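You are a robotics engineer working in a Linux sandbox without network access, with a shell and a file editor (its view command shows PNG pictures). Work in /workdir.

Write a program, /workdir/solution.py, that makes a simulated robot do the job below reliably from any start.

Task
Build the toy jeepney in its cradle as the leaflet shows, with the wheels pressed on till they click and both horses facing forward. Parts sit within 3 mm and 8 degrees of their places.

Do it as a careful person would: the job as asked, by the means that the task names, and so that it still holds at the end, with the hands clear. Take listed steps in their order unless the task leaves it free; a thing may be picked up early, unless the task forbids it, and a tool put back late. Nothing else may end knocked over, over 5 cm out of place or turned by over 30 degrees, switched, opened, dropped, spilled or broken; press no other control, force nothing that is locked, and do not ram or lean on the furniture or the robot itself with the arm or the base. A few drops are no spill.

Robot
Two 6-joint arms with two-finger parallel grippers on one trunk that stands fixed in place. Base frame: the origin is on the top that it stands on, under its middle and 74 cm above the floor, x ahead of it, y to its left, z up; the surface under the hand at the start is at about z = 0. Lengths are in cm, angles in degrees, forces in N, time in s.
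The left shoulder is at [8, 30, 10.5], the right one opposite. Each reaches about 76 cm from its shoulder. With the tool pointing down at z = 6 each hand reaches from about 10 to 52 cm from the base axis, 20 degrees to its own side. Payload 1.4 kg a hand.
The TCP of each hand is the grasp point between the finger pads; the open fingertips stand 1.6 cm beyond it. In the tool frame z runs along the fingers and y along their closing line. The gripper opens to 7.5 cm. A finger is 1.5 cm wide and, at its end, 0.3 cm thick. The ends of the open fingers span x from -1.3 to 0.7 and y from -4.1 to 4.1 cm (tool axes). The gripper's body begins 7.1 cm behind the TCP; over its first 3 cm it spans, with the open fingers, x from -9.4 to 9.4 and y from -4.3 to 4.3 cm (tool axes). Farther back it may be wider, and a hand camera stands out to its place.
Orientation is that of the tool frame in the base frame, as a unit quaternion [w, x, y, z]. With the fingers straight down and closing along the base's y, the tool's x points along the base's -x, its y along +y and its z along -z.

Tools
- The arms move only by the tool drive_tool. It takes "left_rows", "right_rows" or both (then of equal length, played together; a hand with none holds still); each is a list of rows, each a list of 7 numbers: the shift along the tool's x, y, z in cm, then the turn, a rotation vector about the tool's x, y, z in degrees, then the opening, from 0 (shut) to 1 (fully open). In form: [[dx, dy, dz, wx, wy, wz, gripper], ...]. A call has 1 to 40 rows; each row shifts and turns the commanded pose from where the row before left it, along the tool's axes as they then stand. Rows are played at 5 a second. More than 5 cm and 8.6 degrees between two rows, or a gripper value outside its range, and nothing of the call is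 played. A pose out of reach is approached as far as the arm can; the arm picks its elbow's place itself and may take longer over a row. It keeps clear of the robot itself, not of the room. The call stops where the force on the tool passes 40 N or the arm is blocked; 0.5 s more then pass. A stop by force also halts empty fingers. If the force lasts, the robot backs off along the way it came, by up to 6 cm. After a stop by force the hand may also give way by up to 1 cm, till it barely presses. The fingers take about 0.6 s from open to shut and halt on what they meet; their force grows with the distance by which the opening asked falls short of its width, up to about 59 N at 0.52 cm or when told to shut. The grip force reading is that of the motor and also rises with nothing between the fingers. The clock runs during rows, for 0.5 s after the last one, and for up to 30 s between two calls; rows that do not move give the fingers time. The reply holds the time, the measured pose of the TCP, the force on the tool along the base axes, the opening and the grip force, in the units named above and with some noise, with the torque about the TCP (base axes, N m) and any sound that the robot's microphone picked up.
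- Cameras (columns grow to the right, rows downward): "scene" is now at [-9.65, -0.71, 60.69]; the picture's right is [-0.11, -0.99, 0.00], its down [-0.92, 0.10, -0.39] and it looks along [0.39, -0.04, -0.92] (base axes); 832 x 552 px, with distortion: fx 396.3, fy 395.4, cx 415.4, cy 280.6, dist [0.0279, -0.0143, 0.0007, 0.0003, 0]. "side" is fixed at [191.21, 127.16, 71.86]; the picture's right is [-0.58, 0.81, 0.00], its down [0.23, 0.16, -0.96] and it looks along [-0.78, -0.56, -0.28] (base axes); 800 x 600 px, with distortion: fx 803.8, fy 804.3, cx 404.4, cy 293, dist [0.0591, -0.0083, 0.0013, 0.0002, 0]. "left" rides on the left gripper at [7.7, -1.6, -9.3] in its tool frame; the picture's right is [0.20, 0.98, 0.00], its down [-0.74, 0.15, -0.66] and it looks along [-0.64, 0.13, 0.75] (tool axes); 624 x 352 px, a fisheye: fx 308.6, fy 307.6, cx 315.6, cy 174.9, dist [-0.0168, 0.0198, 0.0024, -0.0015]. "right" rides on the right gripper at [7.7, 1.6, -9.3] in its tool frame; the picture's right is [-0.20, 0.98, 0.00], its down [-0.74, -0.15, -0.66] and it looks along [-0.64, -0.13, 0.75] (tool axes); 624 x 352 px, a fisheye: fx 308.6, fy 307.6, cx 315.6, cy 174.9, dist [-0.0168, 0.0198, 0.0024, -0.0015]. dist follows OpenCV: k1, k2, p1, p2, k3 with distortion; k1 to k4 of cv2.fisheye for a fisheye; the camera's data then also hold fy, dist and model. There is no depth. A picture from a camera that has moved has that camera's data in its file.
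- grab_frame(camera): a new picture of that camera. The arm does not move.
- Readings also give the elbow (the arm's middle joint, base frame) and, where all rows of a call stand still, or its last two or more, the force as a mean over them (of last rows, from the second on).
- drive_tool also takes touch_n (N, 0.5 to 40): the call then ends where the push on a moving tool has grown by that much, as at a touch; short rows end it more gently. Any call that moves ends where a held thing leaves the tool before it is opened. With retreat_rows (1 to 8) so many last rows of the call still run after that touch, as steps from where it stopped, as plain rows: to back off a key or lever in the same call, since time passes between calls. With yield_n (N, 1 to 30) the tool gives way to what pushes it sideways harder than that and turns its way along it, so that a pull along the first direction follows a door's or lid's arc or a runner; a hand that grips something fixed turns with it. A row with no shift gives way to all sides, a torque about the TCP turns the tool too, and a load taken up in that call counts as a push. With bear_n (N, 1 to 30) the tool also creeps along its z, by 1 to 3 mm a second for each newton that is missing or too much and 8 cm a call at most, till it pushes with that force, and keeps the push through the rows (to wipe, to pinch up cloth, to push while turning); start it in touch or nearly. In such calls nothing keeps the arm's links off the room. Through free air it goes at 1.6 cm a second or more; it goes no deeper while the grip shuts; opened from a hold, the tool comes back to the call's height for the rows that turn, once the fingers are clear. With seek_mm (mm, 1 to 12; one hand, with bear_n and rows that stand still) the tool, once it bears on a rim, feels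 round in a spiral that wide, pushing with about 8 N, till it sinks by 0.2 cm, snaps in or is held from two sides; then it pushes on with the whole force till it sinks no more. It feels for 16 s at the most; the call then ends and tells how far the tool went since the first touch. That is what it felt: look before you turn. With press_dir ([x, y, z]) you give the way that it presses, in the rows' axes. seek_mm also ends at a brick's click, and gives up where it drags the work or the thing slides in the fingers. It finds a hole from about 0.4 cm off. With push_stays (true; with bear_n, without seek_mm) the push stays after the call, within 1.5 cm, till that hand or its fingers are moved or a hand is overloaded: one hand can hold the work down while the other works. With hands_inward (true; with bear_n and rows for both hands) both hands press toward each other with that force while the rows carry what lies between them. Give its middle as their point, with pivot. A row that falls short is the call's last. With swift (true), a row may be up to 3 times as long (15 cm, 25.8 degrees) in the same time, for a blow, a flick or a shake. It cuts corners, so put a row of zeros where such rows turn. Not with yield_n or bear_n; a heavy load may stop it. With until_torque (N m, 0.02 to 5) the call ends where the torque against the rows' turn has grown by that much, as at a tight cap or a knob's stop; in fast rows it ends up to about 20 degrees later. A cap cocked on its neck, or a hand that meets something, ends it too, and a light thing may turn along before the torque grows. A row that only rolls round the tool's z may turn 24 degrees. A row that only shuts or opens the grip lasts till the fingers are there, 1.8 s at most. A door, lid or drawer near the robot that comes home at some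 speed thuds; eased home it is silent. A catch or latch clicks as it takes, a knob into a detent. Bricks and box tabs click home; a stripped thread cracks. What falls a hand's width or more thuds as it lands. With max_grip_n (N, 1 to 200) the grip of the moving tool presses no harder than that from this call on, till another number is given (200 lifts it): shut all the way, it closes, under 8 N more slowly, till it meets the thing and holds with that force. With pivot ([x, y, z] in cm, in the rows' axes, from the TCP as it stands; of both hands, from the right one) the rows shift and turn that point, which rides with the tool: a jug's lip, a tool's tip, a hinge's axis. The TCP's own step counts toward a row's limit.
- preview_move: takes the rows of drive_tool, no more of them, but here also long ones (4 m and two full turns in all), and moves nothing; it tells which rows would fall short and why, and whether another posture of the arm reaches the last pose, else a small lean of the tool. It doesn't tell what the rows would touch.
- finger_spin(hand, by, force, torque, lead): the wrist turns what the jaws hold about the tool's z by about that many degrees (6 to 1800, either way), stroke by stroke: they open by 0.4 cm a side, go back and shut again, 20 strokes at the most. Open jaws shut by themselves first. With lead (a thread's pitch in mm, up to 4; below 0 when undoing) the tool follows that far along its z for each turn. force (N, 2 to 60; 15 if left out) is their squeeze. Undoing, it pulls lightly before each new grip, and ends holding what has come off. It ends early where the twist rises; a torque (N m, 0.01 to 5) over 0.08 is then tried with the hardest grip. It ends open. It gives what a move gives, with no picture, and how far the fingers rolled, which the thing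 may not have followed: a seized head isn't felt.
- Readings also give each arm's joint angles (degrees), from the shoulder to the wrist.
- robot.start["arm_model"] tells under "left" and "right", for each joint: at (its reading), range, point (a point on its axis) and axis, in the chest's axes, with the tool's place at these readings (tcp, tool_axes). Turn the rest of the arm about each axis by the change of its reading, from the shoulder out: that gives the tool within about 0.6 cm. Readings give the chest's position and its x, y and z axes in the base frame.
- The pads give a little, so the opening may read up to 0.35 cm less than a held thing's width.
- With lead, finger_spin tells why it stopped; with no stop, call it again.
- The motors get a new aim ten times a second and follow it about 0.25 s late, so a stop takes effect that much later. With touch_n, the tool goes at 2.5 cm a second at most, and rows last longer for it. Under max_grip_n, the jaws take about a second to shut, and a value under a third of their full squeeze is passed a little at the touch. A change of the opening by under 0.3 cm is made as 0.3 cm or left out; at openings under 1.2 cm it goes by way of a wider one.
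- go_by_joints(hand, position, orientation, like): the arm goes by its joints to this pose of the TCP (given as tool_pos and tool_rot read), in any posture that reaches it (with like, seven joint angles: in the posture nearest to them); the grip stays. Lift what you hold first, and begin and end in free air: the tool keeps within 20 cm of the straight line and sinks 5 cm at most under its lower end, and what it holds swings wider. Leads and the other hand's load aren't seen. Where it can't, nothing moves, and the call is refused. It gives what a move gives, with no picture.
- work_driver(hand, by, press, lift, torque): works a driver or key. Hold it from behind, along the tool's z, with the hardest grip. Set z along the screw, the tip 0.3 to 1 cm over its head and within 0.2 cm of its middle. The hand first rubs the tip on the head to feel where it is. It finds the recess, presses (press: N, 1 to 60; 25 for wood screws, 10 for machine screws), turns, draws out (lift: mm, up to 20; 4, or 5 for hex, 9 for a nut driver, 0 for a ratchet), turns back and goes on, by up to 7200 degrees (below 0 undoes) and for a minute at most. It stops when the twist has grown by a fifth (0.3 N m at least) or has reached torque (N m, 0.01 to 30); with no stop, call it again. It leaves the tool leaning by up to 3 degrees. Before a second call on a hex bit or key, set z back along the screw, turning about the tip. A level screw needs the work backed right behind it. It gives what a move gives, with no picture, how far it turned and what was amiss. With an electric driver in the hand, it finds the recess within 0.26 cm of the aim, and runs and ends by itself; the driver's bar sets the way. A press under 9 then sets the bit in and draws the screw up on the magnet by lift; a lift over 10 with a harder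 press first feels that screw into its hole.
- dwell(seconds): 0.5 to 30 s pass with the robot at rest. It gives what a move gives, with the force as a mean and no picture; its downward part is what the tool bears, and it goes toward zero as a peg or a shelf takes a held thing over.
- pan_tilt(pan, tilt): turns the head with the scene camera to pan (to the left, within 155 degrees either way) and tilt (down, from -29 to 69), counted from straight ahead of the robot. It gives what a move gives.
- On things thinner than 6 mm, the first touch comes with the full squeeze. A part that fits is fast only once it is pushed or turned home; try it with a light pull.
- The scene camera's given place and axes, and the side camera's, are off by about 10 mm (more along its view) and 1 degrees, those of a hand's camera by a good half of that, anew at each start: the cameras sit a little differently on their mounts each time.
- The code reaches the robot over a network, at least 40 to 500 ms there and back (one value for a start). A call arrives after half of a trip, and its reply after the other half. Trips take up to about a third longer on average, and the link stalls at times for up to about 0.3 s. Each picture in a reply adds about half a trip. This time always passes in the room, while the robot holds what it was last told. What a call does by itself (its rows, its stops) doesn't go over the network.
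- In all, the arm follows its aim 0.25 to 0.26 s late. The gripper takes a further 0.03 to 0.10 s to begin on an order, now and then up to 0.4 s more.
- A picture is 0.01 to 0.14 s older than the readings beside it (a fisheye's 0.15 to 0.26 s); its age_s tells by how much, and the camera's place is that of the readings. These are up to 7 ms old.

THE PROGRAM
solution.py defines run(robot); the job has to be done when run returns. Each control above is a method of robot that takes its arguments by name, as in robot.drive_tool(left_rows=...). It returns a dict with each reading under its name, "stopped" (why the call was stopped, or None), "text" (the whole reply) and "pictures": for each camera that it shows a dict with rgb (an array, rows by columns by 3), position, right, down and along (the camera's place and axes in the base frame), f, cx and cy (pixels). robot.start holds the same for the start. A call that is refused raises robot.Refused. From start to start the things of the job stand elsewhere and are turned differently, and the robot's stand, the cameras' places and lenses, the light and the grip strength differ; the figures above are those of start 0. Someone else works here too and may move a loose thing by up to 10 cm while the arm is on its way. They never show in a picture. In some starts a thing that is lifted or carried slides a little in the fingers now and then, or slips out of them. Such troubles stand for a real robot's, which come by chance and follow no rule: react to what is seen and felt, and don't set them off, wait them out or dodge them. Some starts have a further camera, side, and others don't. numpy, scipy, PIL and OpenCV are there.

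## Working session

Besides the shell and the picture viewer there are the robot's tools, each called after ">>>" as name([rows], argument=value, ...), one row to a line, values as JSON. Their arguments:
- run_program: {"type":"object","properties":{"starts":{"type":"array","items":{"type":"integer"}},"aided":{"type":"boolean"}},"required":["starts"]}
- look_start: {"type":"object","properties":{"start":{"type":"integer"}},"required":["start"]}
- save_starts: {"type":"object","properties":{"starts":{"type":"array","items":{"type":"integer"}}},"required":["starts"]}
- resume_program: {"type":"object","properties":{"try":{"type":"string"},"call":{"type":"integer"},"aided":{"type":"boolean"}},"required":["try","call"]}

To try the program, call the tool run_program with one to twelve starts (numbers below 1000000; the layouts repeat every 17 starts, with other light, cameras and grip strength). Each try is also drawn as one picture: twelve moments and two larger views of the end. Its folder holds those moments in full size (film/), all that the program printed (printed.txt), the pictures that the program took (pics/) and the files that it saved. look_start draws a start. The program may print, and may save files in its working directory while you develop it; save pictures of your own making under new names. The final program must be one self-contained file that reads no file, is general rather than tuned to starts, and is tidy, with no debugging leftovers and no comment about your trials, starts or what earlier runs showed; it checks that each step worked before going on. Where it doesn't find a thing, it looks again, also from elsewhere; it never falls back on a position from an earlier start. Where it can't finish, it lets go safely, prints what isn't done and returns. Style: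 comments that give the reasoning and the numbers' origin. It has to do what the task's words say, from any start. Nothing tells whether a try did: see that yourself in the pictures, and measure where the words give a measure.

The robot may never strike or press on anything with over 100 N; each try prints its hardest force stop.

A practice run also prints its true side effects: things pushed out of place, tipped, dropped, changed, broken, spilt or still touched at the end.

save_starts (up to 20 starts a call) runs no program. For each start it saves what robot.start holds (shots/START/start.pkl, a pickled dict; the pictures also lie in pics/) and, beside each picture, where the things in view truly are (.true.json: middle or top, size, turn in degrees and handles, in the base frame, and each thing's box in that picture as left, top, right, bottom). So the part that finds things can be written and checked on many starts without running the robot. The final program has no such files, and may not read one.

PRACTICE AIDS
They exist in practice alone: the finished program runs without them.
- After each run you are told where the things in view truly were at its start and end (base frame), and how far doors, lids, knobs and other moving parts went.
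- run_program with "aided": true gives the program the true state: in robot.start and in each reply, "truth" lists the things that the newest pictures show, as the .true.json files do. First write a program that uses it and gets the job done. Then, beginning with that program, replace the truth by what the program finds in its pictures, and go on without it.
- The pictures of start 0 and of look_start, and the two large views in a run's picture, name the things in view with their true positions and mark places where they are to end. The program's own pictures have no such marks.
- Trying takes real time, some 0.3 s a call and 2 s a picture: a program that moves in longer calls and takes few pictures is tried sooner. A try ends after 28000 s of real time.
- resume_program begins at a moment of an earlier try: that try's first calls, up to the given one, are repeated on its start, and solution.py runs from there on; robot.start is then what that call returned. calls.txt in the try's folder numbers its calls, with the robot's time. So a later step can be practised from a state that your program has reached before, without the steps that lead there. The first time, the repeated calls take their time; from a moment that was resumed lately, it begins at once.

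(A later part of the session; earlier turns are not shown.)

```bash
cd /workdir; cat src/k_scout.py
```

```text
# ----------------------------------------------------------------------------------------------
# Looking for things.
# ----------------------------------------------------------------------------------------------
FOLDED = np.array([-20, 88, 79, 0]) * DEG       # shoulder to swing, with the hand high and near its foot
IN_SLOT = spread((0.08, 0.08, 0.02), (1, 1, 2))
# The ways (rotation vectors, degrees) in which a part can lie on the table; upright comes first.
RESTS = collections.defaultdict(lambda: [(0, 0, 0)], {
    "wheel": [(90, 0, 0), (-90, 0, 0), (0, 0, 0)], "sign": [(0, 0, 0), (0, 90, 0)]})


class Scout:
    """The arms, all the things, and the ways of finding out where these are."""

    def __init__(self, robot):
        self.world = World(robot.start)
        self.arms = {hand: Arm(robot, self.world, hand) for hand in self.world.hands.values()}
        self.left, self.right = self.arms.values()
        self.chassis = self.world.add("chassis")
        self.boards = {side: self.world.add(name + " board") for side, name in ((1, "left"), (-1, "right"))}
        self.leaflet = self.world.add("leaflet")
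        self.loose = [self.world.add(kind) for kind in ("roof", "bonnet", "bench", "bench", "sign")]
        self.roof, self.bonnet, *self.benches, self.sign = self.loose
        # Only the left board carries a windscreen.
        self.stock = {side: [] for side in SIDES}
        for side, board in self.boards.items():
            for kind, T, _ in board_slots(side)[:5 if side > 0 else 4]:
                self.stock[side].append(self.world.add(kind))
                self.stock[side][-1].put(board, T, IN_SLOT)

    def survey(self):
        """The left camera sweeps the table from high up, and all things are sought in its pictures.
        The fingers show in them too, open and nearly shut, which tells how the camera sits."""
        world, shots = self.world, []
        for arm in (self.right, self.left):
            arm.travel(np.r_[arm.q[0], FOLDED, arm.q[5]])
        for slew in (78, 56, 34, 12, -10, -32, -54, -72):
            self.left.travel(np.array([slew, -18, 84, 80, 10, 95]) * DEG, OPEN if slew > 20 else 1.2)
            shots.append(self.left.shoot())
        for k in (2, 3, 1, 4):
            world.track(shots[k], self.left.hand)
        scores = {thing: self.find_in(shots, thing) for thing in (self.chassis, *self.boards.values(), self.leaflet, *self.loose)}
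        for arm in self.arms.values():
            arm.hand.parking = self.parking(arm)
        for thing, score in scores.items():
            if thing is not self.leaflet and score < (0.75 if thing is self.sign else 0.5):
                self.search(thing, () if thing.known else shots)

    def parking(self, arm):
        """A folded posture, to which the arm can swing freely, that points away from all the work."""
        q = np.array([np.r_[slew, FOLDED, 0] for slew in np.arange(-135, 136, 15) * DEG])
        work = np.array([thing.pose[:3, 3] for thing in self.world.things if thing.known] +
                        [other.links.foot for other in self.arms if other is not arm.hand])
        away = cKDTree(work).query(arm.hand.links.forward(q)[0][:, :3, 3] * (1, 1, 0))[0]
        clear, now = Space(self.world, arm.hand, OPEN).clearance(q), np.abs(q[:, 0] - arm.q[0]).argmin()
        tightest = np.array([clear[min(k, now):max(k, now) + 1].min() for k in range(len(q))])
        return q[np.argmax(np.minimum(away, 35) + 10 * tightest - np.abs(q[:, 0]))]

    def use(self, hand):
        """Gives the arm of that hand, with the other one out of its way."""
        for other in self.arms.values():
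            if other.hand is not hand and np.abs(other.q - other.hand.parking).max() > 0.1:
                other.travel(other.hand.parking)
        return self.arms[hand]

    def find_in(self, shots, thing, near=None):
        """Seeks a thing afresh in these pictures, anywhere or near a place. Gives the score."""
        side = next((side for side, board in self.boards.items() if board is thing), 0)

        def where(place):
            if self.chassis.known:      # the boards flank it, and the leaflet stands behind it
                x, y, _ = apply(inv(self.chassis.pose), [*place, 0])
                if side * y < 0 or (thing is self.leaflet and np.hypot(x - 30, y) > 25):
                    return False
            return near is None or np.linalg.norm(place - near[:2]) < 16
        # A board is sought together with its wheels and panel, which tell its ends apart.
        carried = [solid for part in self.world.things if part.holder is thing and part.kind in ("wheel", "panel")
                   for solid in moved(part.shape.solids, part.local)]
        rests = [resting(thing.kind, turn) for turn in RESTS[thing.kind]]
        score = self.world.find(thing, shots, rests, Shape(thing.shape.solids + carried), where)
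        if score and thing in self.loose and self.may_lean(thing):
            thing.loosen(spread((0.3, 0.3, 0.5), (8, 8, 2)))
        if score:
            self.world.track_in(shots, thing)
        for arm in self.arms.values():
            arm.to_present()
        return score

    def may_lean(self, thing):
        """A thing that seems to touch another may lie on it."""
        skin = apply(thing.pose, thing.shape.skin)
        return gaps(skin, np.zeros(len(skin)), self.world.bodies([thing])).min() < 0.5

    def vantage(self, place, without=(), eyes=()):
        """An arm and a posture with a clear view of the place, from elsewhere than these `eyes`."""
        options, bodies = [], self.world.bodies(without)
        aim = np.array([0, -np.sin(12 * DEG), np.cos(12 * DEG)])      # the fingers fill the lower half
        for hand, arm in self.arms.items():
            slew = np.arctan2(*(place - hand.links.foot)[1::-1])
            q = np.array([(slew, 0, np.pi / 2, (90 - lean) * DEG, 0, roll * DEG)
                          for lean in (-25, -5, 15, 35, 55) for roll in (-100, -60, -25, 0, 25, 60, 100)])
            cameras = np.tile(hand.links.forward(q)[0] @ hand.camera.local, (4, 1, 1))
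            distance, sight = np.repeat([20, 25, 32, 42], len(q)), cameras[:, :3, :3] @ aim
            cameras[:, :3, 3] = place - distance[:, None] * sight
            q, room = hand.postures(cameras @ inv(hand.camera.local))
            clear = Space(self.world, hand, OPEN, other_parked=True).clearance(q)
            hidden = cast([(shape, shift(-place) @ T) for shape, T in bodies], -sight)[0] < distance
            cost = distance / 8 + 5 * (1 + sight[:, 2]) + 0.4 * np.abs(q - arm.q).sum(1) + 20 * hidden
            cost += sum(6 * ramp(sight @ unit(place - eye), 0.8, 1) for eye in eyes) + 2 * (arm is self.right)
            options += [(cost[k], len(options) + k, arm, q[k]) for k in np.flatnonzero((room > 0.05) & (clear > 3.5))]
        if not options:
            raise Setback("no view of the place")
        return min(options, key=lambda option: option[0])[2:]

    def view(self, place, without=(), eyes=()):
        """A picture of the place, in which the fingers and the chassis have been tracked."""
        arm, q = self.vantage(place, without, eyes)
        self.use(arm.hand).travel(q, None if arm.load else OPEN)
        shot = arm.shoot()
        self.world.track(shot, arm.hand)
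        for landmark in (self.chassis, *self.boards.values()):
            if landmark.known:
                self.world.track(shot, landmark)
        trace("look", self, shot, (), {})
        return shot

    def shown(self, shot, places):
        """Which of the places a picture shows, from near enough to find a small part there."""
        shot.hand.stand_at(shot.q, shot.width)
        seen, scene = apply(inv(shot.hand.camera.pose), places), self.world.scene(shot.hand)
        self.arms[shot.hand].to_present()
        distance = np.linalg.norm(seen, axis=1)
        return shot.view.shows(shot.view.project(seen), 25) & (distance < 55) & (cast(scene, unit(seen))[0] > distance - 2)

    def search(self, thing, shots=()):
        """Looks closely where the thing was, then wherever no picture has shown yet, nearest first."""
        if thing.known:
            thing.lose()
        grid = np.array([(x, y, 1.5) for x in range(-25, 71, 6) for y in range(-45, 96, 6)])
        places = grid[self.world.on_table(grid, -12)]
        start = places.mean(0) if thing.last_place is None else thing.last_place * (1, 1, 0) + (0, 0, 1.5)
        places = np.vstack([start, places[np.argsort(np.linalg.norm(places - start, axis=1))]])
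        unseen, eyes = np.ones(len(places), bool), []
        for shot in shots:
            unseen &= ~self.shown(shot, places)
        for _ in range(16):
            k = unseen.argmax()
            unseen[k] = False
            try:
                shot = self.view(places[k], eyes=eyes[-1:])
            except Setback:
                continue
            eyes.append(shot.hand.camera.pose[:3, 3])
            if self.find_in([shot], thing) and self.confirm(thing, shot):
                return
            unseen = unseen & ~self.shown(shot, places)
            unseen |= not unseen.any()
        raise Setback(f"the {thing.kind} was not found")

    def confirm(self, thing, shot):
        """A find counts if it was seen well and whole, or else if a look from elsewhere bears it out."""
        middle, eye = apply(thing.pose, thing.shape.centre), shot.hand.camera.pose[:3, 3]
        corners = apply(inv(shot.hand.camera.pose) @ thing.pose, thing.shape.skin)
        whole = shot.view.shows(shot.view.project(corners), 10).all() and np.linalg.norm(middle - eye) < 30
        if whole and self.world.match(shot, thing).score > 0.62 and not self.may_lean(thing):
            return True
        second = self.view(middle, [thing], [eye])
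        if self.find_in([second], thing, middle):
            self.world.track(shot, thing)
        for arm in self.arms.values():
            arm.to_present()
        return thing.known

    def look(self, arm, *things):
        """Takes a picture and follows the things and what holds them. Tells which ones it showed.
        Other loose things close by are checked too: someone may have moved them."""
        shot, found, world = arm.shoot(), {}, self.world
        world.track(shot, arm.hand)
        for thing in (*things, self.chassis):
            chain = [thing]
            while isinstance(chain[0].holder, Thing):
                chain.insert(0, chain[0].holder)
            found.update({link: world.follow(shot, link) for link in chain if link not in found})
        eye = arm.hand.camera.pose[:3, 3]
        for thing in (*self.boards.values(), *self.loose):
            if thing.known and thing.holder is None and thing not in found and np.linalg.norm(thing.pose[:3, 3] - eye) < 28:
                if world.follow(shot, thing) is False and world.match(shot, thing).length > 100:
                    thing.lose()
        trace("look", self, shot, things, found)
        return found
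```

```bash
cd /workdir; cat src/l_builder.py; cat devrun.py
```

```text
# ----------------------------------------------------------------------------------------------
# The work.
# ----------------------------------------------------------------------------------------------
JUST_GRIPPED = spread((0.06, 0.03, 0.05), (0.7, 1.5, 0.7))
CARRIED = spread((0.05, 0.005, 0.04), (0.1, 1, 0.1))
TOUCHED = spread((0.06, 0.06, 0), (0, 0, 0.4))      # the play of the chassis in its cradle
# Offsets tried in turn when a part lands on a rim, along and across the line of sight, in units of
# the play: 0.15 cm in a slot or on a peg, 0.22 cm on an axle.
HOPS = [(0, 0), (0, 0), (-1, 0), (1, 0), (0, 1), (0, -1), (-2, 0), (2, 0)]


class Builder(Scout):

    # ---- Taking a part ----

    def sight(self, arm, part):
        """Makes sure that the part, and the board that it may be in, are where they were."""
        found = self.look(arm, part)
        for thing in (part.holder, part):
            if found.get(thing) is False and thing is not self.chassis:
                thing.lose()
                raise Setback(f"the {thing.kind} is not where it was")

    def approach(self, arm, part, aim, opening):
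        """Goes to the pose aim(), which follows the part. A part that may have been moved or is
        known only roughly is first looked at from higher up."""
        doubt = np.trace(self.world.belief.doubt(self.world.belief.between(arm.hand, part)[1])[:3, :3])
        if part.holder is None or doubt > 0.4 ** 2:
            for higher in (shift(5 * UP) @ aim(), shift(2 * UP) @ aim() @ shift(0, 0, -5)):
                q, room = arm.hand.posture(higher)
                if room > 0 and Space(self.world, arm.hand, max(opening, 4)).clearance(q)[0] > 1:
                    arm.travel(q, max(opening, 4))
                    self.sight(arm, part)
                    break
        q, room = arm.hand.posture(aim())
        if room < -1 * DEG:
            raise Setback("out of reach")
        arm.travel(q, opening)
        self.sight(arm, part)
        if arm.miss(aim()) > 2.5:
            raise Setback(f"the {part.kind} has been moved")

    def pick(self, move):
        arm, part, opening = self.use(move.hand), move.part, move.width + SPARE_TO_TAKE

        def aim(back=0):
            return part.pose @ move.grip @ move.skew @ shift(0, 0, -back)
        self.approach(arm, part, lambda: arm.stood_off(aim()), opening)
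        arm.settle(arm.stood_off(aim()), 0.6)
        arm.glide(aim(STAND_OFF / 2))
        self.sight(arm, part)
        arm.settle(aim(STAND_OFF / 2), 0.3)
        if arm.glide(aim(), 0.7) or arm.miss(aim()) > 0.8:
            arm.glide(arm.stood_off(aim()))
            raise Setback(f"something is in the way of the {part.kind}")
        arm.open_to(0)
        trace("gripped", self, arm, move)
        if abs(arm.width - move.width + 0.1) > 0.4:
            arm.let_go(opening)
            part.loosen(NUDGED[0])
            raise Setback(f"the fingers did not close on the {part.kind}")
        arm.held_width = arm.width
        askew = spread((0.15, 0, 0.15), (0, 4, 0)) * np.linalg.norm(rotvec(move.skew[:3, :3])) / (15 * DEG)
        part.gripped_by(arm.hand, move.grip, JUST_GRIPPED + askew)
        if np.linalg.norm(arm.reply[arm.name + "_ft_force"]) > 9:
            arm.relax()
        arm.glide(shift(LIFT) @ arm.hand.pose, 0.5)
        self.look(arm, part)

    def drag(self, part):
        """Draws a far part nearer, pressing on its top with about 5 N."""
        hand = min(self.arms, key=lambda hand: np.linalg.norm(part.pose[:3, 3] - hand.links.foot))
        plan = plan_drag(self.world, hand, part)
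        if plan is None:
            raise Setback(f"the {part.kind} cannot be reached")
        (touch, pull), arm = plan, self.use(hand)
        trace("drag", (part.pose @ touch)[:3, 3], pull, untwist(touch))
        self.approach(arm, part, lambda: shift(2.5 * UP) @ part.pose @ touch, 0)
        arm.glide(shift(0.8 * UP) @ part.pose @ touch)
        self.sight(arm, part)
        arm.settle(shift(0.6 * UP) @ part.pose @ touch, 0.2)
        down = arm.line_to(part.pose @ touch, 0.4)
        along = arm.line_to(shift(pull) @ part.pose @ touch, 0.6, down[-1])
        up = arm.line_to(shift(pull + 3 * UP) @ part.pose @ touch, 1.0, along[-1])
        arm.play(down + [arm.leading(T, -5 * UP) for T in down[-1:] * 3 + along] + up)
        part.local = shift(pull) @ part.local
        part.lose()

    # ---- Setting it down ----

    def turned_to_suit(self, arm, seat):
        """The seat, with the held part turned the way that suits the hand best; None if none does."""
        part = arm.load
        turns = same_looking_turns(part.kind)
        cost = pose_costs(Space(self.world, arm.hand, OPEN, [part], other_parked=True),
                          seat_pose(seat) @ turns @ inv(part.local), arm.width + SPARE_TO_LEAVE, way_out_of(seat))
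        return seat._replace(local=seat.local @ turns[cost.argmin()]) if np.isfinite(cost.min()) else None

    def place(self, arm, seat):
        """Brings the held part into the seat, looking and feeling; it is still held at the end."""
        part, watch = arm.load, [arm.load] + [seat.holder] * (seat.holder is not None)
        way = unit(way_out_of(seat))
        on_axle = abs(way @ UP) < 0.5
        depth, play = (1.05, 0.22) if on_axle else (0.8, 0.15)      # how far it goes in, and its play

        def aim(gap, hop=(0, 0)):
            """The tool's pose with the part `gap` cm short of its seat."""
            sight = unit(np.cross(way, np.cross(seat_pose(seat)[:3, 3] - arm.hand.camera.pose[:3, 3], way)))
            aside = play * (hop[0] * sight + hop[1] * np.cross(way, sight))
            return shift(gap * way + aside) @ seat_pose(seat) @ inv(part.local)

        def short():
            return (part.pose - seat_pose(seat))[:3, 3] @ way
        q, room = arm.hand.postures(np.array([shift(up * UP) @ aim(gap) for gap, up in ((depth + 1, 0.8), (1.5, 3), (1.5, 0))]))
        arm.travel(q[np.argmax(np.minimum(Space(self.world, arm.hand, arm.width).clearance(q), 0.4) - (room < 0))])
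        part.loosen(CARRIED)
        self.look(arm, *watch)
        if seat.holder is None:
            arm.glide(aim(0.5), 0.7)
            arm.settle(aim(0.5), 0.2)
            arm.glide(aim(-0.05), 0.25)
            return
        for hop in HOPS:
            arm.glide(aim(depth + 0.35, hop), 0.6)
            self.look(arm, *watch)
            arm.settle(aim(depth + 0.3, hop), 0.11)
            trace("hover", self, arm, seat)
            arm.glide(aim(depth - 0.45, hop), 0.2)
            trace("seated", self, arm, seat)
            if on_axle:
                if self.press(arm, -way, short):
                    return
            elif short() < depth - 0.25:
                arm.glide(aim(-0.05, hop), 0.25)
                trace("seated", self, arm, seat)
                if short() < 0.22 and self.look(arm, *watch)[seat.holder] is not False and short() < 0.3:
                    return
            arm.glide(shift((depth + 0.35 - short()) * way) @ arm.hand.pose, 0.5)
            part.loosen(CARRIED)
            seat.holder.loosen(TOUCHED)
        raise Setback(f"the {part.kind} does not go into its place")

    def press(self, arm, way, short):
        """Pushes a wheel along its axle, harder and harder, until it is heard to click. If the first
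        push leaves it far short, the axle has missed the bore."""
        unloaded, clicks = arm.reading, arm.clicks
        for newtons in (10, 16, 22, 28, 34):
            stopped = arm.lean(newtons, way, unloaded)
            trace("press", newtons, short(), untwist(inv(unloaded) @ arm.reading) / spread(1, 1))
            if stopped or arm.clicks > clicks or not -1.2 < short() < 0.8 - newtons / 30:
                break
        arm.relax()
        return arm.clicks > clicks

    def release(self, arm, seat):
        """Lets go, draws back, and tells whether the part is seen to sit in its seat."""
        part, clicked = arm.load, abs(way_out_of(seat) @ UP) < 0.5
        if seat.holder is None:
            part.hand_to(None, spread((0.1, 0.1, 0.15), 2))
        else:
            part.put(seat.holder, seat.local, IN_SLOT)
            seat.holder.loosen(TOUCHED)
        arm.let_go(arm.width + SPARE_TO_LEAVE + 0.1)
        if clicked:
            self.look(arm)
            return True
        seen = self.look(arm, part)[part]
        trace("left", self, part, seat)
        if seen is False:
            part.lose()
        return part.known and np.abs(untwist(inv(seat_pose(seat)) @ part.pose) / spread(0.35, 7)).max() < 1

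    # ---- The steps ----

    def carry_out(self, move):
        """Makes a move; gives the seat in which the part then sits, or None."""
        trace("move", self, move)
        arm, part = self.arms[move.hand], move.part
        if arm.load is not part:
            self.pick(move)
        turned = self.turned_to_suit(arm, move.seat)
        if turned is None:
            raise Setback(f"the {part.kind} sits in the fingers otherwise than planned")
        self.place(arm, turned)
        return move.seat if self.release(arm, turned) else None

    def in_the_way(self, part, seat):
        """The waiting part, nearest first, without which this one could be taken and set in place."""
        places = np.array([part.pose[:3, 3], seat_pose(seat)[:3, 3]])

        def distance(thing):
            return cKDTree(apply(thing.pose, thing.shape.skin)).query(places)[0].min()
        near = sorted((thing for thing in self.world.things if thing.known and thing.kind in FACES and thing is not part
                       and thing.holder in (None, *self.boards.values()) and distance(thing) < 16), key=distance)

        def possible(without):
            planner = Planner(self.world, part, without)
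            return np.isfinite(planner.take.min() + planner.leaves(seat).min())
        if near and not possible(()) and possible(near):
            return next((thing for thing in near if possible([thing])), near[0])
        return None

    def advance(self, part, seat):
        """Does the next thing that brings the part nearer to its seat. True once it sits there."""
        held = next((arm.load for arm in self.arms.values() if arm.load), None)
        if held is None:
            for thing in (*self.boards.values(), *self.loose, part):
                if not thing.known:
                    self.search(thing)
        places = [seat_pose(seat)[:3, 3], part.pose[:3, 3]]
        if held in (None, part):
            move = Planner(self.world, part).next_move(seat)
            if np.isfinite(move.cost):
                return self.carry_out(move) is seat
        other = held or self.in_the_way(part, seat)
        move = other and Planner(self.world, other, keep_off=places).to_stop()
        if move and np.isfinite(move.cost):
            self.carry_out(move)
        elif held is None and part.holder is None:
            self.drag(part)
        else:
            raise Setback(f"there is no way to bring the {part.kind} to its place")
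        return False

    def mount(self, part, seat):
        reason = "it took too many moves"
        for _ in range(10):
            try:
                if self.advance(part, seat):
                    return
            except Setback as setback:
                reason = str(setback)
                trace("SETBACK", reason)
        raise Setback(reason)

    def steps(self):
        """The leaflet's steps: each part with its seat."""
        def on(holder, x, y, z):
            return Seat(holder, shift(x, y, z), LIFT)
        chassis, stock = self.chassis, self.stock
        steps = [(stock[side][k], Seat(chassis, flat(x, side * 5.05, (1 - side) * np.pi / 2, AXLE_Z), np.array([0, side * 1.5, 0])))
                 for side in (1, -1) for k, x in enumerate(AXLES_X)]
        steps += [(bench, on(chassis, 5.7, side * 1.95, DECK)) for bench, side in zip(self.benches, SIDES)]
        steps += [(stock[1][4], on(chassis, -4.41, 0, DECK)), (self.bonnet, on(chassis, -8.7, 0, DECK))]
        steps += [(stock[side][2], on(chassis, 4.2, side * 3.54, DECK)) for side in SIDES]
        steps += [(self.roof, on(chassis, 3.3, 0, 10.41)), (self.sign, on(self.roof, -7.25, 0, 1.16))]
        return steps + [(stock[side][3], on(self.bonnet, -1.79, side * 1.6, 3.31)) for side in SIDES]
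"""Development harness: logging, overlays, checkpoints."""
import load,pickle,time,os,traceback
from load import *
class Rec:
    def __init__(s,robot): s.r=robot; s.start=robot.start; s.Refused=robot.Refused; s.n=0; s.t0=time.time(); s.limit=1e18; s.truth={}; s.clock=0; s.f=open('rec.pkl','wb'); s.note(robot.start); pickle.dump(('start',None,robot.start),s.f)
    def note(s,r):
        s.clock=r.get('clock',s.clock)
        if 'truth' in r: s.truth=r['truth']
    def __getattr__(s,k):
        if k.startswith('__'): raise AttributeError(k)
        def call(**a):
            if time.time()>s.limit or os.path.exists('/workdir/STOP'): raise TimeUp
            r=getattr(s.r,k)(**a); s.n+=1; s.note(r); pickle.dump((k,a,r),s.f); s.f.flush(); return r
        return call
LOG=None; R=None
def log(*a): print(*a,file=LOG,flush=True)
def f(v,n=2): return ' '.join(f'{x:.{n}f}' for x in np.ravel(v))
def fT(T): d=untwist(T); return f(d[:3])+' | '+f(d[3:]/DEG,1)
TRK=[]
def vs_truth(B,things):
    """believed minus true middle, in the chassis frame"""
    ch=[t for t in R.truth if 'chassis' in t['name']]
    if ch: R.ch=ch[0]
    if not things or 'ch' not in R.__dict__: return ''
    C=flat(*R.ch['centre'][:2],R.ch['yaw']*DEG); th=things[0]; c=[t for t in R.truth if NAMES.get(t['name'])==th.kind]
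    if not c or not th.known: return ''
    p=apply(inv(B.chassis.pose)@th.pose,th.shape.centre)-(B.chassis.shape.centre[0],0,0); t=min(c,key=lambda t:np.linalg.norm(apply(inv(C),t['centre'])-p))
    return '|| true '+f(apply(inv(C),t['centre']),1)+f" yaw {t['yaw']-R.ch['yaw']:.0f} err "+f(p-apply(inv(C),t['centre']))+('' if R.ch['centre'][2]==3.8 else f" CHASSIS z {R.ch['centre'][2]}")
def hook(what,*a):
    t=f'{R.n:4d} {R.clock:6.1f} {(time.time()-R.t0)/60:5.1f}m'
    if what=='play':
        arm,rows,o=a; r=arm.reply; n=arm.name; extra=[l for l in r['text'].split('\n') if not l.startswith(('left','right','clock','chest','head','truth'))]
        log(t,n[0],f'rows {len(rows)}',{k:v for k,v in o.items() if k!='press_dir'} or '','lag',fT(inv(arm.reading)@arm.command),'F',f(r[n+'_ft_force'],0),'w',arm.width,r['stopped'] or '',' '.join(extra)[:300])
    elif what=='track':
        W,shot,th,m,found=a
        if m.length: TRK.append(f"{getattr(th,'kind','hand')}{'' if found else '!'} {m.score:.2f}/{m.surprise:.1f}/{m.length:.0f}")
    elif what=='look':
        B,shot,things,found=a; log(t,'  look',', '.join(TRK),vs_truth(B,things)); TRK.clear()
        pickle.dump((shot.view.image.clip(0,255).astype(np.uint8),shot.hand.lens,[(sh.solids,T) for sh,T in B.world.scene(shot.hand)]),open(f'o{R.n:04d}.pkl','wb'))
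    elif what=='fit':
        W,shot,th,m,place=a; log(t,'  fit',th.kind,f(m.lying[:2,3],0),f'{yaw_of(m.lying)/DEG:.0f} {m.score:.2f}/{m.evidence:.1f}')
    elif what=='move':
        B,m=a; TRK.clear(); log(t,'MOVE',m.part.kind,m.hand.name,f'cost {m.cost:.1f}','grip',fT(m.grip),'skew',f(rotvec(m.skew[:3,:3])/DEG,0),'to',getattr(m.seat and m.seat.holder,'kind','table'))
    elif what=='gripped':
        B,arm,m=a; log(t,'  gripped',arm.width,'of',m.width,'off',fT(inv(m.part.pose@m.grip@m.skew)@arm.hand.pose))
    elif what in('seated','hover'):
        B,arm,seat=a; log(t,'  '+what,fT(inv(seat_pose(seat))@arm.load.pose),'in hand',fT(arm.load.local))
    elif what=='left':
        B,part,seat=a; log(t,'  LEFT',part.kind,fT(inv(seat_pose(seat))@part.pose))
    else: log(t,'  ',what,*[x if isinstance(x,(str,int)) else f(x) for x in a if isinstance(x,(str,int,float,np.ndarray))])
def begin(robot):
    global LOG,R
    LOG=open('log.txt','w'); R=Rec(robot); TR['hook']=hook; return R
def save(B,name):
    for a in B.arms.values(): a.robot=None; a.reply={k:v for k,v in a.reply.items() if k not in('pictures','truth')}
    pickle.dump((B,R.n),open(f'ck_{name}.pkl','wb')); log('CHECKPOINT',name,'call',R.n)
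    for a in B.arms.values(): a.robot=R
def restore(path):
    B,R.n=pickle.load(open(path,'rb'))
    for a in B.arms.values(): a.robot=R
    return B
class TimeUp(BaseException): pass
def main(robot,order=None,minutes=1e9):
    R=begin(robot); R.limit=time.time()+60*minutes
    try:
        B=Builder(R); B.survey(); steps=B.steps()
        for k in order or range(len(steps)):
            part,seat=steps[k]; save(B,k)
            try: B.mount(part,seat)
            except Exception as e:
                log(traceback.format_exc()); print(k,part.kind,repr(e))
                if not isinstance(e,Setback) or any(a.load for a in B.arms.values()): break
    except TimeUp: print('time up')
    log('END real',time.time()-R.t0,'cpu',time.process_time())
_route=Space.route
def _dbg(S,a,b,*x):
    r=_route(S,a,b,*x)
    if r is None:
        log('NOWAY',S.hand.name,a/DEG,b/DEG,'clear',S.clearance(np.array([a,b])),'room',S.hand.links.room(np.array([a,b]))/DEG,'\n exits',S.clearance(np.array(S.exits(a))),S.clearance(np.array(S.exits(b))),S.hand.pose_at(a)[:3,3],S.hand.pose_at(b)[:3,3])
        c,rad=arm_balls(S.hand,np.array([a,b]),S.width,S.load)
        for sh,T in S.bodies:
            g=[gaps(x,rad,[(sh,T)]) for x in c]
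            if min(map(min,g))<1: log('   near',[k for k,v in SHAPES.items() if v is sh],[f'{x.min():.2f} ball {x.argmin()}/{len(x)}' for x in g])
    return r
Space.route=_dbg
```

```bash
cd /workdir; cut -c1-210 runs/011_start2/log.txt | grep -v "  fit " | sed -n 1,140p
```

```text
   1    1.9   0.1m r rows 6  lag 0.07 -0.06 -0.09 | 0.1 0.1 0.1 F -1 -0 -2 w 7.5  
   2    3.9   0.2m l rows 6  lag -0.01 -0.15 -0.12 | 0.1 -0.2 0.2 F 2 -1 4 w 7.5  
   3    6.6   0.3m l rows 10  lag 0.14 -0.23 0.03 | 0.2 0.3 0.2 F -0 -2 -4 w 7.5  
   5    8.6   0.5m l rows 4  lag -0.02 -0.01 -0.12 | -0.2 0.0 0.1 F -0 -0 -4 w 7.5  
   7   10.5   0.6m l rows 4  lag 0.04 -0.03 -0.01 | -0.1 0.0 -0.0 F 1 2 2 w 7.5  
   9   12.6   0.7m l rows 4  lag -0.04 -0.03 -0.00 | -0.1 0.0 0.1 F 2 1 4 w 1.2  
  11   14.6   0.8m l rows 4  lag -0.08 -0.05 0.07 | 0.1 0.3 0.1 F -1 1 0 w 1.2  
  13   16.5   0.9m l rows 4  lag 0.04 0.08 0.08 | 0.1 0.1 -0.0 F 1 0 1 w 1.2  
  15   18.4   1.0m l rows 4  lag 0.09 0.10 -0.06 | -0.2 0.1 -0.0 F 1 -2 3 w 1.2  
  17   20.3   1.2m l rows 4  lag -0.02 0.01 0.03 | 0.1 0.1 0.1 F -1 -1 2 w 1.2  
CHECKPOINT 4 call 18
  18   20.3   1.6m MOVE bench left cost 2.0 grip -0.40 0.00 2.46 | 0.0 160.0 0.0 skew 0 0 0 to chassis
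  19   38.1   2.1m r rows 11  lag 0.06 0.10 0.01 | -0.4 -0.1 -0.1 F 0 1 -3 w 7.5  
  20   42.7   2.2m l rows 19  lag 0.02 -0.18 0.07 | 0.1 0.2 -0.4 F -4 1 -2 w 3.99  
  21   42.7   2.3m   look hand 0.87/0.3/652, bench 0.68/1.1/178, chassis 0.75/1.4/427, left board 0.85/1.5/356 || true 10.7 8.7 1.1 yaw 203 err -0.15 0.02 -0.07
  22   44.9   2.4m l rows 3  lag -0.20 -0.09 -0.11 | 0.3 -0.4 -0.2 F -3 1 -2 w 2.71  
  23   44.9   2.4m   look hand 0.85/0.4/644, bench 0.72/0.8/372, chassis 0.70/1.1/763, left board 0.86/1.4/464 || true 10.7 8.7 1.1 yaw 203 err -0.14 0.02 -0.06
  24   47.4   2.5m l rows 4  lag -0.11 -0.20 -0.05 | 0.1 -0.0 -0.2 F -11 3 -4 w 2.71  
  25   47.4   2.6m   look hand 0.81/0.3/640, bench 0.79/2.5/367, chassis 0.68/1.7/772, left board 0.86/1.5/436 || true 10.7 8.7 1.1 yaw 203 err -0.12 0.02 -0.06
  26   49.9   2.6m l rows 5  lag -0.24 -0.09 -0.03 | -0.0 -0.1 -0.2 F 4 -1 1 w 2.71  
  27   51.2   2.7m l rows 2  lag -0.01 -0.10 0.13 | 0.2 0.1 -0.2 F -8 4 0 w 1.51  
  27   51.2   2.7m   gripped 1.51 of 1.5 off -0.10 -0.10 -0.19 | -0.1 -0.1 0.0
  28   52.9   2.8m l rows 5  lag 0.00 -0.08 0.02 | 0.1 0.3 -0.2 F -8 3 -2 w 1.51  
  29   52.9   2.8m   look hand 0.73/0.7/668, bench 0.73/2.7/333, chassis 0.68/1.3/674, left board 0.88/0.6/405 || true 10.7 8.8 2.6 yaw 202 err -0.04 -0.04 -0.04
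  30   56.5   3.0m l rows 8  lag -0.23 0.02 -0.16 | 0.1 -0.4 0.5 F 7 -4 2 w 1.51  
  31   56.5   3.1m   look hand 0.61/0.8/642, bench 0.80/1.1/322, chassis 0.53/1.3/736, right board 0.89/1.4/279 || true 5.6 -2.1 8.3 yaw 180 err -0.12 0.04 -0.04
  32   59.0   3.2m l rows 4  lag -0.21 0.02 -0.12 | 0.4 -0.5 0.6 F 4 -1 1 w 1.51  
  33   59.0   3.3m   look hand 0.62/0.9/634, bench 0.80/0.7/338, chassis 0.51/1.9/770, right board 0.88/0.8/294 || true 5.8 -2.0 7.1 yaw 180 err -0.11 -0.03 -0.04
  34   61.0   3.4m l rows 2  lag -0.12 0.02 -0.04 | 0.1 -0.5 0.0 F -0 -1 0 w 1.51  
  35   62.1   3.4m l rows 2  lag -0.19 -0.08 -0.16 | -0.1 -0.3 0.0 F -1 0 -1 w 1.51  
  36   63.2   3.5m l rows 2  lag -0.04 -0.09 -0.08 | -0.2 0.0 -0.1 F -4 2 -1 w 1.51  
  36   63.2   3.5m   hover 0.12 0.01 1.23 | -0.1 -0.3 -0.2 in hand 0.40 -0.01 2.48 | 0.2 -159.4 0.1
  37   65.2   3.6m l rows 6  lag -0.02 0.04 0.02 | -0.2 -0.1 -0.1 F -4 2 -2 w 1.51  
  37   65.2   3.6m   seated -0.02 -0.12 0.45 | 0.0 0.2 -0.0 in hand 0.40 -0.01 2.48 | 0.2 -159.4 0.1
  38   66.7   3.7m l rows 4  lag 0.00 0.08 0.13 | -0.2 -0.3 -0.2 F 3 -2 6 w 1.51  
  38   66.7   3.7m   seated -0.03 -0.04 0.06 | 0.0 0.2 -0.0 in hand 0.40 -0.01 2.48 | 0.2 -159.4 0.1
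  39   66.7   3.8m   look hand 0.64/0.8/635, bench 0.79/0.4/326, chassis 0.53/1.4/767, left board 0.94/0.5/277, right board 0.88/0.7/307 || true 5.7 -1.9 5.9 yaw 180 err -0.13 -0.02 0.03
  40   70.6   3.9m l rows 8  lag 0.03 0.10 -0.28 | 0.1 0.0 0.1 F 0 0 -2 w 2.31  
  41   70.6   4.0m   look hand 0.69/0.2/632, chassis 0.58/1.8/645, bench 0.83/0.8/327, right board 0.88/1.2/294 || true 5.7 -1.9 5.9 yaw 180 err -0.08 0.02 -0.06
  41   70.6   4.0m   LEFT bench -0.00 0.05 0.00 | -0.4 -0.2 0.1
CHECKPOINT 5 call 41
  41   70.6   4.1m    drag 72.49 14.77 3.46 -4.34 -2.49 0.00 -4.10 1.06 3.46 0.15 2.47 -1.15
  42   77.4   4.3m l rows 15  lag 0.08 0.05 0.07 | -0.3 -0.1 -0.4 F -11 2 -2 w 4.01  
  43   77.4   4.4m   look hand 0.84/0.2/632, bench 0.80/1.9/545, left board 0.48/0.8/187 || true 20.2 26.2 1.1 yaw -82 err -0.02 -0.04 -0.07
  44   79.4   4.4m l rows 3  lag -0.30 -0.35 -0.09 | 0.5 -0.3 -0.1 F 10 -2 -1 w 0.0  
  45   79.4   4.5m   look hand 0.56/2.9/430, bench 0.63/2.5/558, left board! 0.32/1.3/240 || true 20.2 26.2 1.1 yaw -82 err -0.04 -0.02 -0.07
  46   81.6   4.5m l rows 3  lag -0.06 0.10 0.19 | 0.2 -0.2 -0.0 F 1 0 2 w 0.0  
  47   81.6   4.6m   look hand 0.54/2.8/431, bench 0.62/2.9/543 || true 20.2 26.2 1.1 yaw -82 err -0.01 0.01 -0.08
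  48   83.2   4.6m l rows 2  lag -0.01 0.12 0.11 | 0.1 -0.1 -0.1 F -9 1 0 w 0.0  
  49   87.8   4.8m l rows 19  lag -0.15 -0.15 -0.12 | 0.2 0.1 -0.1 F -3 1 -2 w 0.0  
  50   90.9   5.0m l rows 11  lag -0.06 -0.01 -0.19 | -0.2 0.0 -0.3 F 5 0 -0 w 7.5  
  51   90.9   5.1m   look hand 0.79/0.4/902, chassis 0.61/1.1/390 
  52   96.2   5.2m l rows 16  lag -0.01 0.06 -0.07 | -0.2 -0.1 0.3 F 5 1 2 w 7.5  
  53   96.2   5.3m   look left board 0.71/0.5/646, hand 0.66/0.4/848, chassis 0.72/1.6/379, left board 0.75/0.6/785 
  54  101.5   5.5m l rows 14  lag -0.01 -0.09 0.01 | 0.1 0.3 -0.2 F 2 0 2 w 7.5  
  55  101.5   5.6m   look left board 0.74/1.9/768, left board 0.72/0.5/641, hand 0.84/0.5/898, left board 0.41/1.5/169 
  55  101.5   5.6m    drag 72.21 14.20 3.37 -4.35 -2.47 0.00 -4.48 0.92 3.37 -0.56 2.64 -1.23
  56  105.9   5.7m l rows 4  lag -0.07 -0.11 0.04 | 0.4 0.3 0.3 F -10 1 0 w 3.99  
  57  105.9   5.8m   look bench 0.89/0.2/392, hand 0.81/0.5/637, bench 0.85/2.7/273 || true 20.3 26.0 1.1 yaw -82 err 0.03 0.04 -0.06
  58  107.8   5.8m l rows 3  lag -0.09 -0.02 0.09 | 0.2 0.0 0.3 F -8 1 0 w 0.0  
  59  107.8   5.9m   look hand 0.72/3.8/435, bench 0.77/0.8/297 || true 20.3 26.0 1.1 yaw -82 err 0.03 0.05 -0.06
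  60  109.5   5.9m l rows 3  lag 0.02 -0.07 0.06 | 0.1 0.2 0.0 F -13 2 0 w 0.0  
  61  109.5   6.0m   look hand 0.70/3.7/429, bench 0.68/1.8/274 || true 20.3 26.0 1.1 yaw -82 err 0.02 0.08 -0.07
  62  114.5   6.2m l rows 18  lag 0.05 -0.09 -0.18 | 0.0 0.3 -0.1 F 6 -1 -2 w 0.0  
  63  116.2   6.2m l rows 4  lag -0.00 0.09 0.03 | -0.6 0.1 -0.3 F -9 1 -2 w 7.5  
  64  116.2   6.3m   look hand 0.82/0.7/903, left board 0.36/1.0/163 
  64  116.2   6.3m    drag 72.21 14.35 3.37 -4.34 -2.48 0.00 -4.48 0.93 3.37 -0.55 2.64 -1.23
  65  120.5   6.4m l rows 4  lag -0.02 -0.28 -0.06 | 0.4 0.3 0.3 F 10 -3 1 w 3.99  
  66  120.5   6.5m   look bench 0.88/0.6/380, hand 0.81/0.7/646, bench 0.88/2.0/318 || true 20.3 26.0 1.1 yaw -82 err -0.06 0.10 -0.07
  67  122.4   6.5m l rows 3  lag -0.03 0.11 0.16 | 0.2 -0.0 0.2 F 1 0 1 w 0.0  
  68  122.4   6.6m   look hand 0.72/3.6/436, bench 0.78/0.9/308 || true 20.3 26.0 1.1 yaw -82 err -0.05 0.09 -0.07
  69  124.3   6.6m l rows 3  lag -0.02 -0.09 0.07 | 0.4 0.0 0.3 F -10 1 0 w 0.0  
  70  124.3   6.7m   look hand 0.69/3.5/427, bench 0.72/0.4/281 || true 20.3 26.0 1.1 yaw -82 err -0.05 0.09 -0.07
  71  129.1   6.8m l rows 18  lag 0.02 -0.33 -0.22 | -0.0 0.3 0.0 F 0 0 -3 w 0.0  
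  72  130.9   6.9m l rows 4  lag -0.04 -0.19 -0.13 | -0.1 -0.1 -0.4 F 10 -2 1 w 7.48  
  73  130.9   7.0m   look hand 0.84/0.8/884, left board 0.40/0.6/173 
  73  130.9   7.0m    drag 72.37 14.35 3.37 -4.34 -2.48 0.00 -4.47 0.93 3.37 -0.55 2.65 -1.23
  74  136.0   7.2m l rows 4  lag -0.05 -0.09 0.10 | 0.4 0.2 0.2 F -10 1 -2 w 3.99  
  75  136.0   7.2m   look bench 0.87/0.4/406, hand 0.82/0.8/645, bench 0.87/0.9/293 || true 20.3 26.0 1.1 yaw -82 err -0.03 0.15 -0.07
  76  137.9   7.3m l rows 3  lag -0.06 -0.20 0.04 | 0.3 0.2 0.0 F 4 -2 1 w 0.0  
  77  137.9   7.3m   look hand 0.73/3.4/432, bench 0.77/0.5/289 || true 20.3 26.0 1.1 yaw -82 err -0.03 0.16 -0.07
  78  139.8   7.4m l rows 3  lag -0.09 0.03 0.21 | 0.3 0.4 0.1 F 0 0 2 w 0.0  
  79  139.8   7.4m   look hand 0.68/3.3/430, bench 0.62/1.2/235 || true 20.3 26.0 1.1 yaw -82 err -0.04 0.16 -0.07
  80  141.5   7.5m l rows 2  lag -0.08 -0.21 0.01 | 0.1 0.2 0.3 F 1 -1 0 w 0.0  
  81  142.6   7.5m l rows 2  lag -0.01 0.08 0.08 | -0.3 0.2 0.2 F -7 1 -0 w 0.0  
  82  143.7   7.6m l rows 2  lag -0.01 0.14 0.11 | -0.5 -0.1 0.2 F 2 0 1 w 0.0  
  83  148.1   7.7m l rows 18  lag 0.00 -0.27 -0.25 | -0.2 0.4 -0.2 F -1 0 -1 w 0.0  
  84  149.8   7.8m l rows 4  lag -0.08 0.00 0.01 | -0.3 0.2 -0.0 F 5 -2 2 w 7.5  
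  85  149.8   7.8m   look hand 0.83/1.0/880, left board 0.40/0.8/159 
  85  149.8   7.9m    drag 72.26 14.30 3.37 -4.34 -2.48 0.00 -4.47 0.93 3.37 -0.54 2.65 -1.23
  86  155.7   8.1m l rows 4  lag -0.08 0.10 0.07 | -0.1 0.2 0.3 F -11 2 -1 w 3.99  
  87  155.7   8.1m   look bench 0.91/0.3/380, hand 0.80/1.1/647, bench 0.89/0.5/278 || true 20.3 26.0 1.1 yaw -82 err -0.07 0.08 -0.07
  88  157.6   8.2m l rows 3  lag -0.08 -0.20 -0.04 | 0.4 0.1 0.3 F 8 -2 0 w 0.0  
  89  157.6   8.2m   look hand 0.73/3.3/430, bench 0.74/1.4/284 || true 20.3 26.0 1.1 yaw -82 err -0.06 0.10 -0.07
  90  159.7   8.3m l rows 3  lag -0.09 -0.17 0.02 | 0.1 -0.0 0.4 F 8 -2 -1 w 0.0  
  91  159.7   8.3m   look hand 0.70/3.2/428, bench 0.74/1.5/270 || true 20.3 26.0 1.1 yaw -82 err -0.06 0.10 -0.06
  92  161.4   8.4m l rows 2  lag -0.17 0.18 0.12 | -0.2 0.0 0.4 F -3 0 0 w 0.0  
  93  162.5   8.4m l rows 2  lag -0.14 -0.26 -0.08 | 0.2 -0.0 0.4 F 7 -2 1 w 0.0  
  94  163.6   8.5m l rows 2  lag -0.13 0.01 -0.02 | -0.1 0.1 0.4 F -4 0 -0 w 0.0  
  95  168.1   8.6m l rows 19  lag -0.06 -0.19 -0.18 | -0.1 0.2 -0.1 F 5 -1 -2 w 0.0  
  96  169.9   8.7m l rows 4  lag -0.09 0.01 0.06 | -0.6 0.1 -0.4 F 6 -2 2 w 7.5  
  97  169.9   8.8m   look hand 0.83/1.1/886, left board 0.40/0.6/177 
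  97  169.9   8.8m    drag 72.32 14.32 3.37 -4.34 -2.48 0.00 -4.47 0.93 3.37 -0.54 2.65 -1.24
  98  176.0   9.0m l rows 4  lag -0.02 -0.04 0.10 | -0.0 0.2 0.3 F 1 -1 2 w 3.99  
  99  176.0   9.1m   look bench 0.89/0.1/407, hand 0.81/1.1/656, bench 0.87/0.5/308 || true 20.3 26.0 1.1 yaw -81 err -0.06 0.12 -0.07
 100  178.0   9.1m l rows 3  lag -0.11 -0.23 -0.07 | 0.3 0.1 0.2 F -5 1 -0 w 0.0  
 101  178.0   9.2m   look hand 0.74/3.2/437, bench 0.77/1.0/290 || true 20.3 26.0 1.1 yaw -81 err -0.04 0.11 -0.07
 102  179.9   9.3m l rows 3  lag -0.08 -0.03 0.07 | 0.2 0.1 0.3 F -8 1 0 w 0.0  
 103  179.9   9.3m   look hand 0.64/2.9/397, bench 0.67/1.6/234 || true 20.3 26.0 1.1 yaw -81 err -0.05 0.12 -0.07
 104  181.5   9.3m l rows 2  lag -0.08 0.07 0.10 | -0.1 -0.0 0.3 F 0 -0 2 w 0.0  
 105  185.9   9.6m l rows 18  lag -0.11 -0.32 -0.26 | 0.0 0.1 0.0 F 0 -0 -3 w 0.0  
 106  187.6   9.6m l rows 4  lag -0.16 0.09 0.05 | -0.8 0.1 -0.1 F -10 1 -1 w 7.48  
 107  187.6   9.7m   look hand 0.82/1.2/883, left board 0.44/0.4/172 
 107  187.6   9.8m    drag 72.28 14.32 3.37 -4.34 -2.48 0.00 -4.47 0.93 3.37 -0.54 2.65 -1.24
 108  194.2  10.0m l rows 4  lag -0.14 -0.38 -0.10 | 0.4 0.2 0.4 F -6 0 -4 w 3.99  
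 109  194.2  10.1m   look bench 0.88/0.5/392, hand 0.80/1.0/641, bench 0.91/1.1/296 || true 20.3 26.0 1.1 yaw -81 err -0.11 0.09 -0.07
 110  196.0  10.1m l rows 3  lag -0.16 -0.14 -0.10 | 0.1 0.1 0.1 F 6 -1 1 w 0.0  
 111  196.0  10.2m   look hand 0.71/3.1/436, bench 0.76/1.9/284 || true 20.3 26.0 1.1 yaw -81 err -0.08 0.11 -0.07
 112  197.9  10.2m l rows 3  lag -0.13 0.10 0.06 | -0.1 0.2 0.4 F 4 -1 2 w 0.0  
 113  197.9  10.3m   look hand 0.65/2.9/397, bench 0.66/1.3/234 || true 20.3 26.0 1.1 yaw -81 err -0.08 0.11 -0.07
 114  199.6  10.4m l rows 2  lag -0.11 0.09 0.11 | -0.1 0.1 0.5 F -0 -0 0 w 0.0  
 115  204.0  10.5m l rows 18  lag -0.03 -0.26 -0.28 | 0.1 0.1 0.0 F -0 1 -4 w 0.0  
 116  205.7  10.6m l rows 4  lag -0.08 0.02 -0.03 | -0.6 -0.1 -0.2 F 2 -1 1 w 7.5  
 117  205.7  10.7m   look hand 0.83/1.2/880, left board! 0.34/0.4/176 
 117  205.7  10.8m    drag 72.31 14.31 3.37 -4.34 -2.48 0.00 -4.47 0.93 3.37 -0.54 2.65 -1.24
 118  211.5  10.9m l rows 4  lag -0.09 -0.05 0.03 | -0.1 0.1 0.4 F -9 0 -1 w 3.99  
 119  211.5  11.0m   look bench 0.88/0.2/400, hand 0.80/1.3/652, bench 0.88/0.6/296 || true 20.3 26.0 1.1 yaw -81 err -0.06 0.13 -0.07
 120  213.4  11.1m l rows 3  lag -0.14 -0.05 0.04 | 0.0 -0.0 0.3 F 3 -1 2 w 0.0  
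 121  213.4  11.1m   look hand 0.72/3.0/436, bench 0.74/1.1/296 || true 20.3 26.0 1.1 yaw -81 err -0.03 0.11 -0.07
 122  215.4  11.2m l rows 3  lag -0.14 0.07 0.07 | 0.2 0.1 0.3 F -1 1 2 w 0.0  
 123  215.4  11.2m   look hand 0.68/3.0/427, bench 0.66/1.2/239 || true 20.3 26.0 1.1 yaw -81 err -0.05 0.12 -0.07
 124  217.1  11.3m l rows 2  lag -0.15 -0.10 -0.05 | 0.1 -0.0 0.2 F 4 -2 1 w 0.0  
 125  218.2  11.3m l rows 2  lag -0.16 -0.02 -0.06 | -0.1 -0.1 0.1 F -5 -0 -1 w 0.0  
 126  222.6  11.5m l rows 18  lag -0.18 -0.24 -0.30 | -0.0 0.2 0.0 F 1 -1 -2 w 0.0  
 127  224.3  11.6m l rows 4  lag -0.16 0.19 0.01 | -1.1 -0.2 -0.2 F -0 0 1 w 7.5  
 128  224.3  11.6m   look hand 0.83/1.3/881, left board! 0.31/0.2/172 
 128  224.3  11.7m    drag 72.30 14.26 3.37 -4.34 -2.48 0.00 -4.47 0.93 3.37 -0.54 2.65 -1.24
 129  229.6  11.9m l rows 4  lag -0.19 0.16 -0.04 | -0.3 -0.0 0.4 F -12 2 -2 w 3.99  
 130  229.6  11.9m   look bench 0.85/0.3/389, hand 0.81/1.4/641, bench 0.88/0.6/267 || true 20.3 26.0 1.1 yaw -81 err -0.03 0.11 -0.08
 131  231.5  12.0m l rows 3  lag -0.22 -0.26 -0.20 | 0.2 -0.0 0.5 F 8 -2 0 w 0.0  
```

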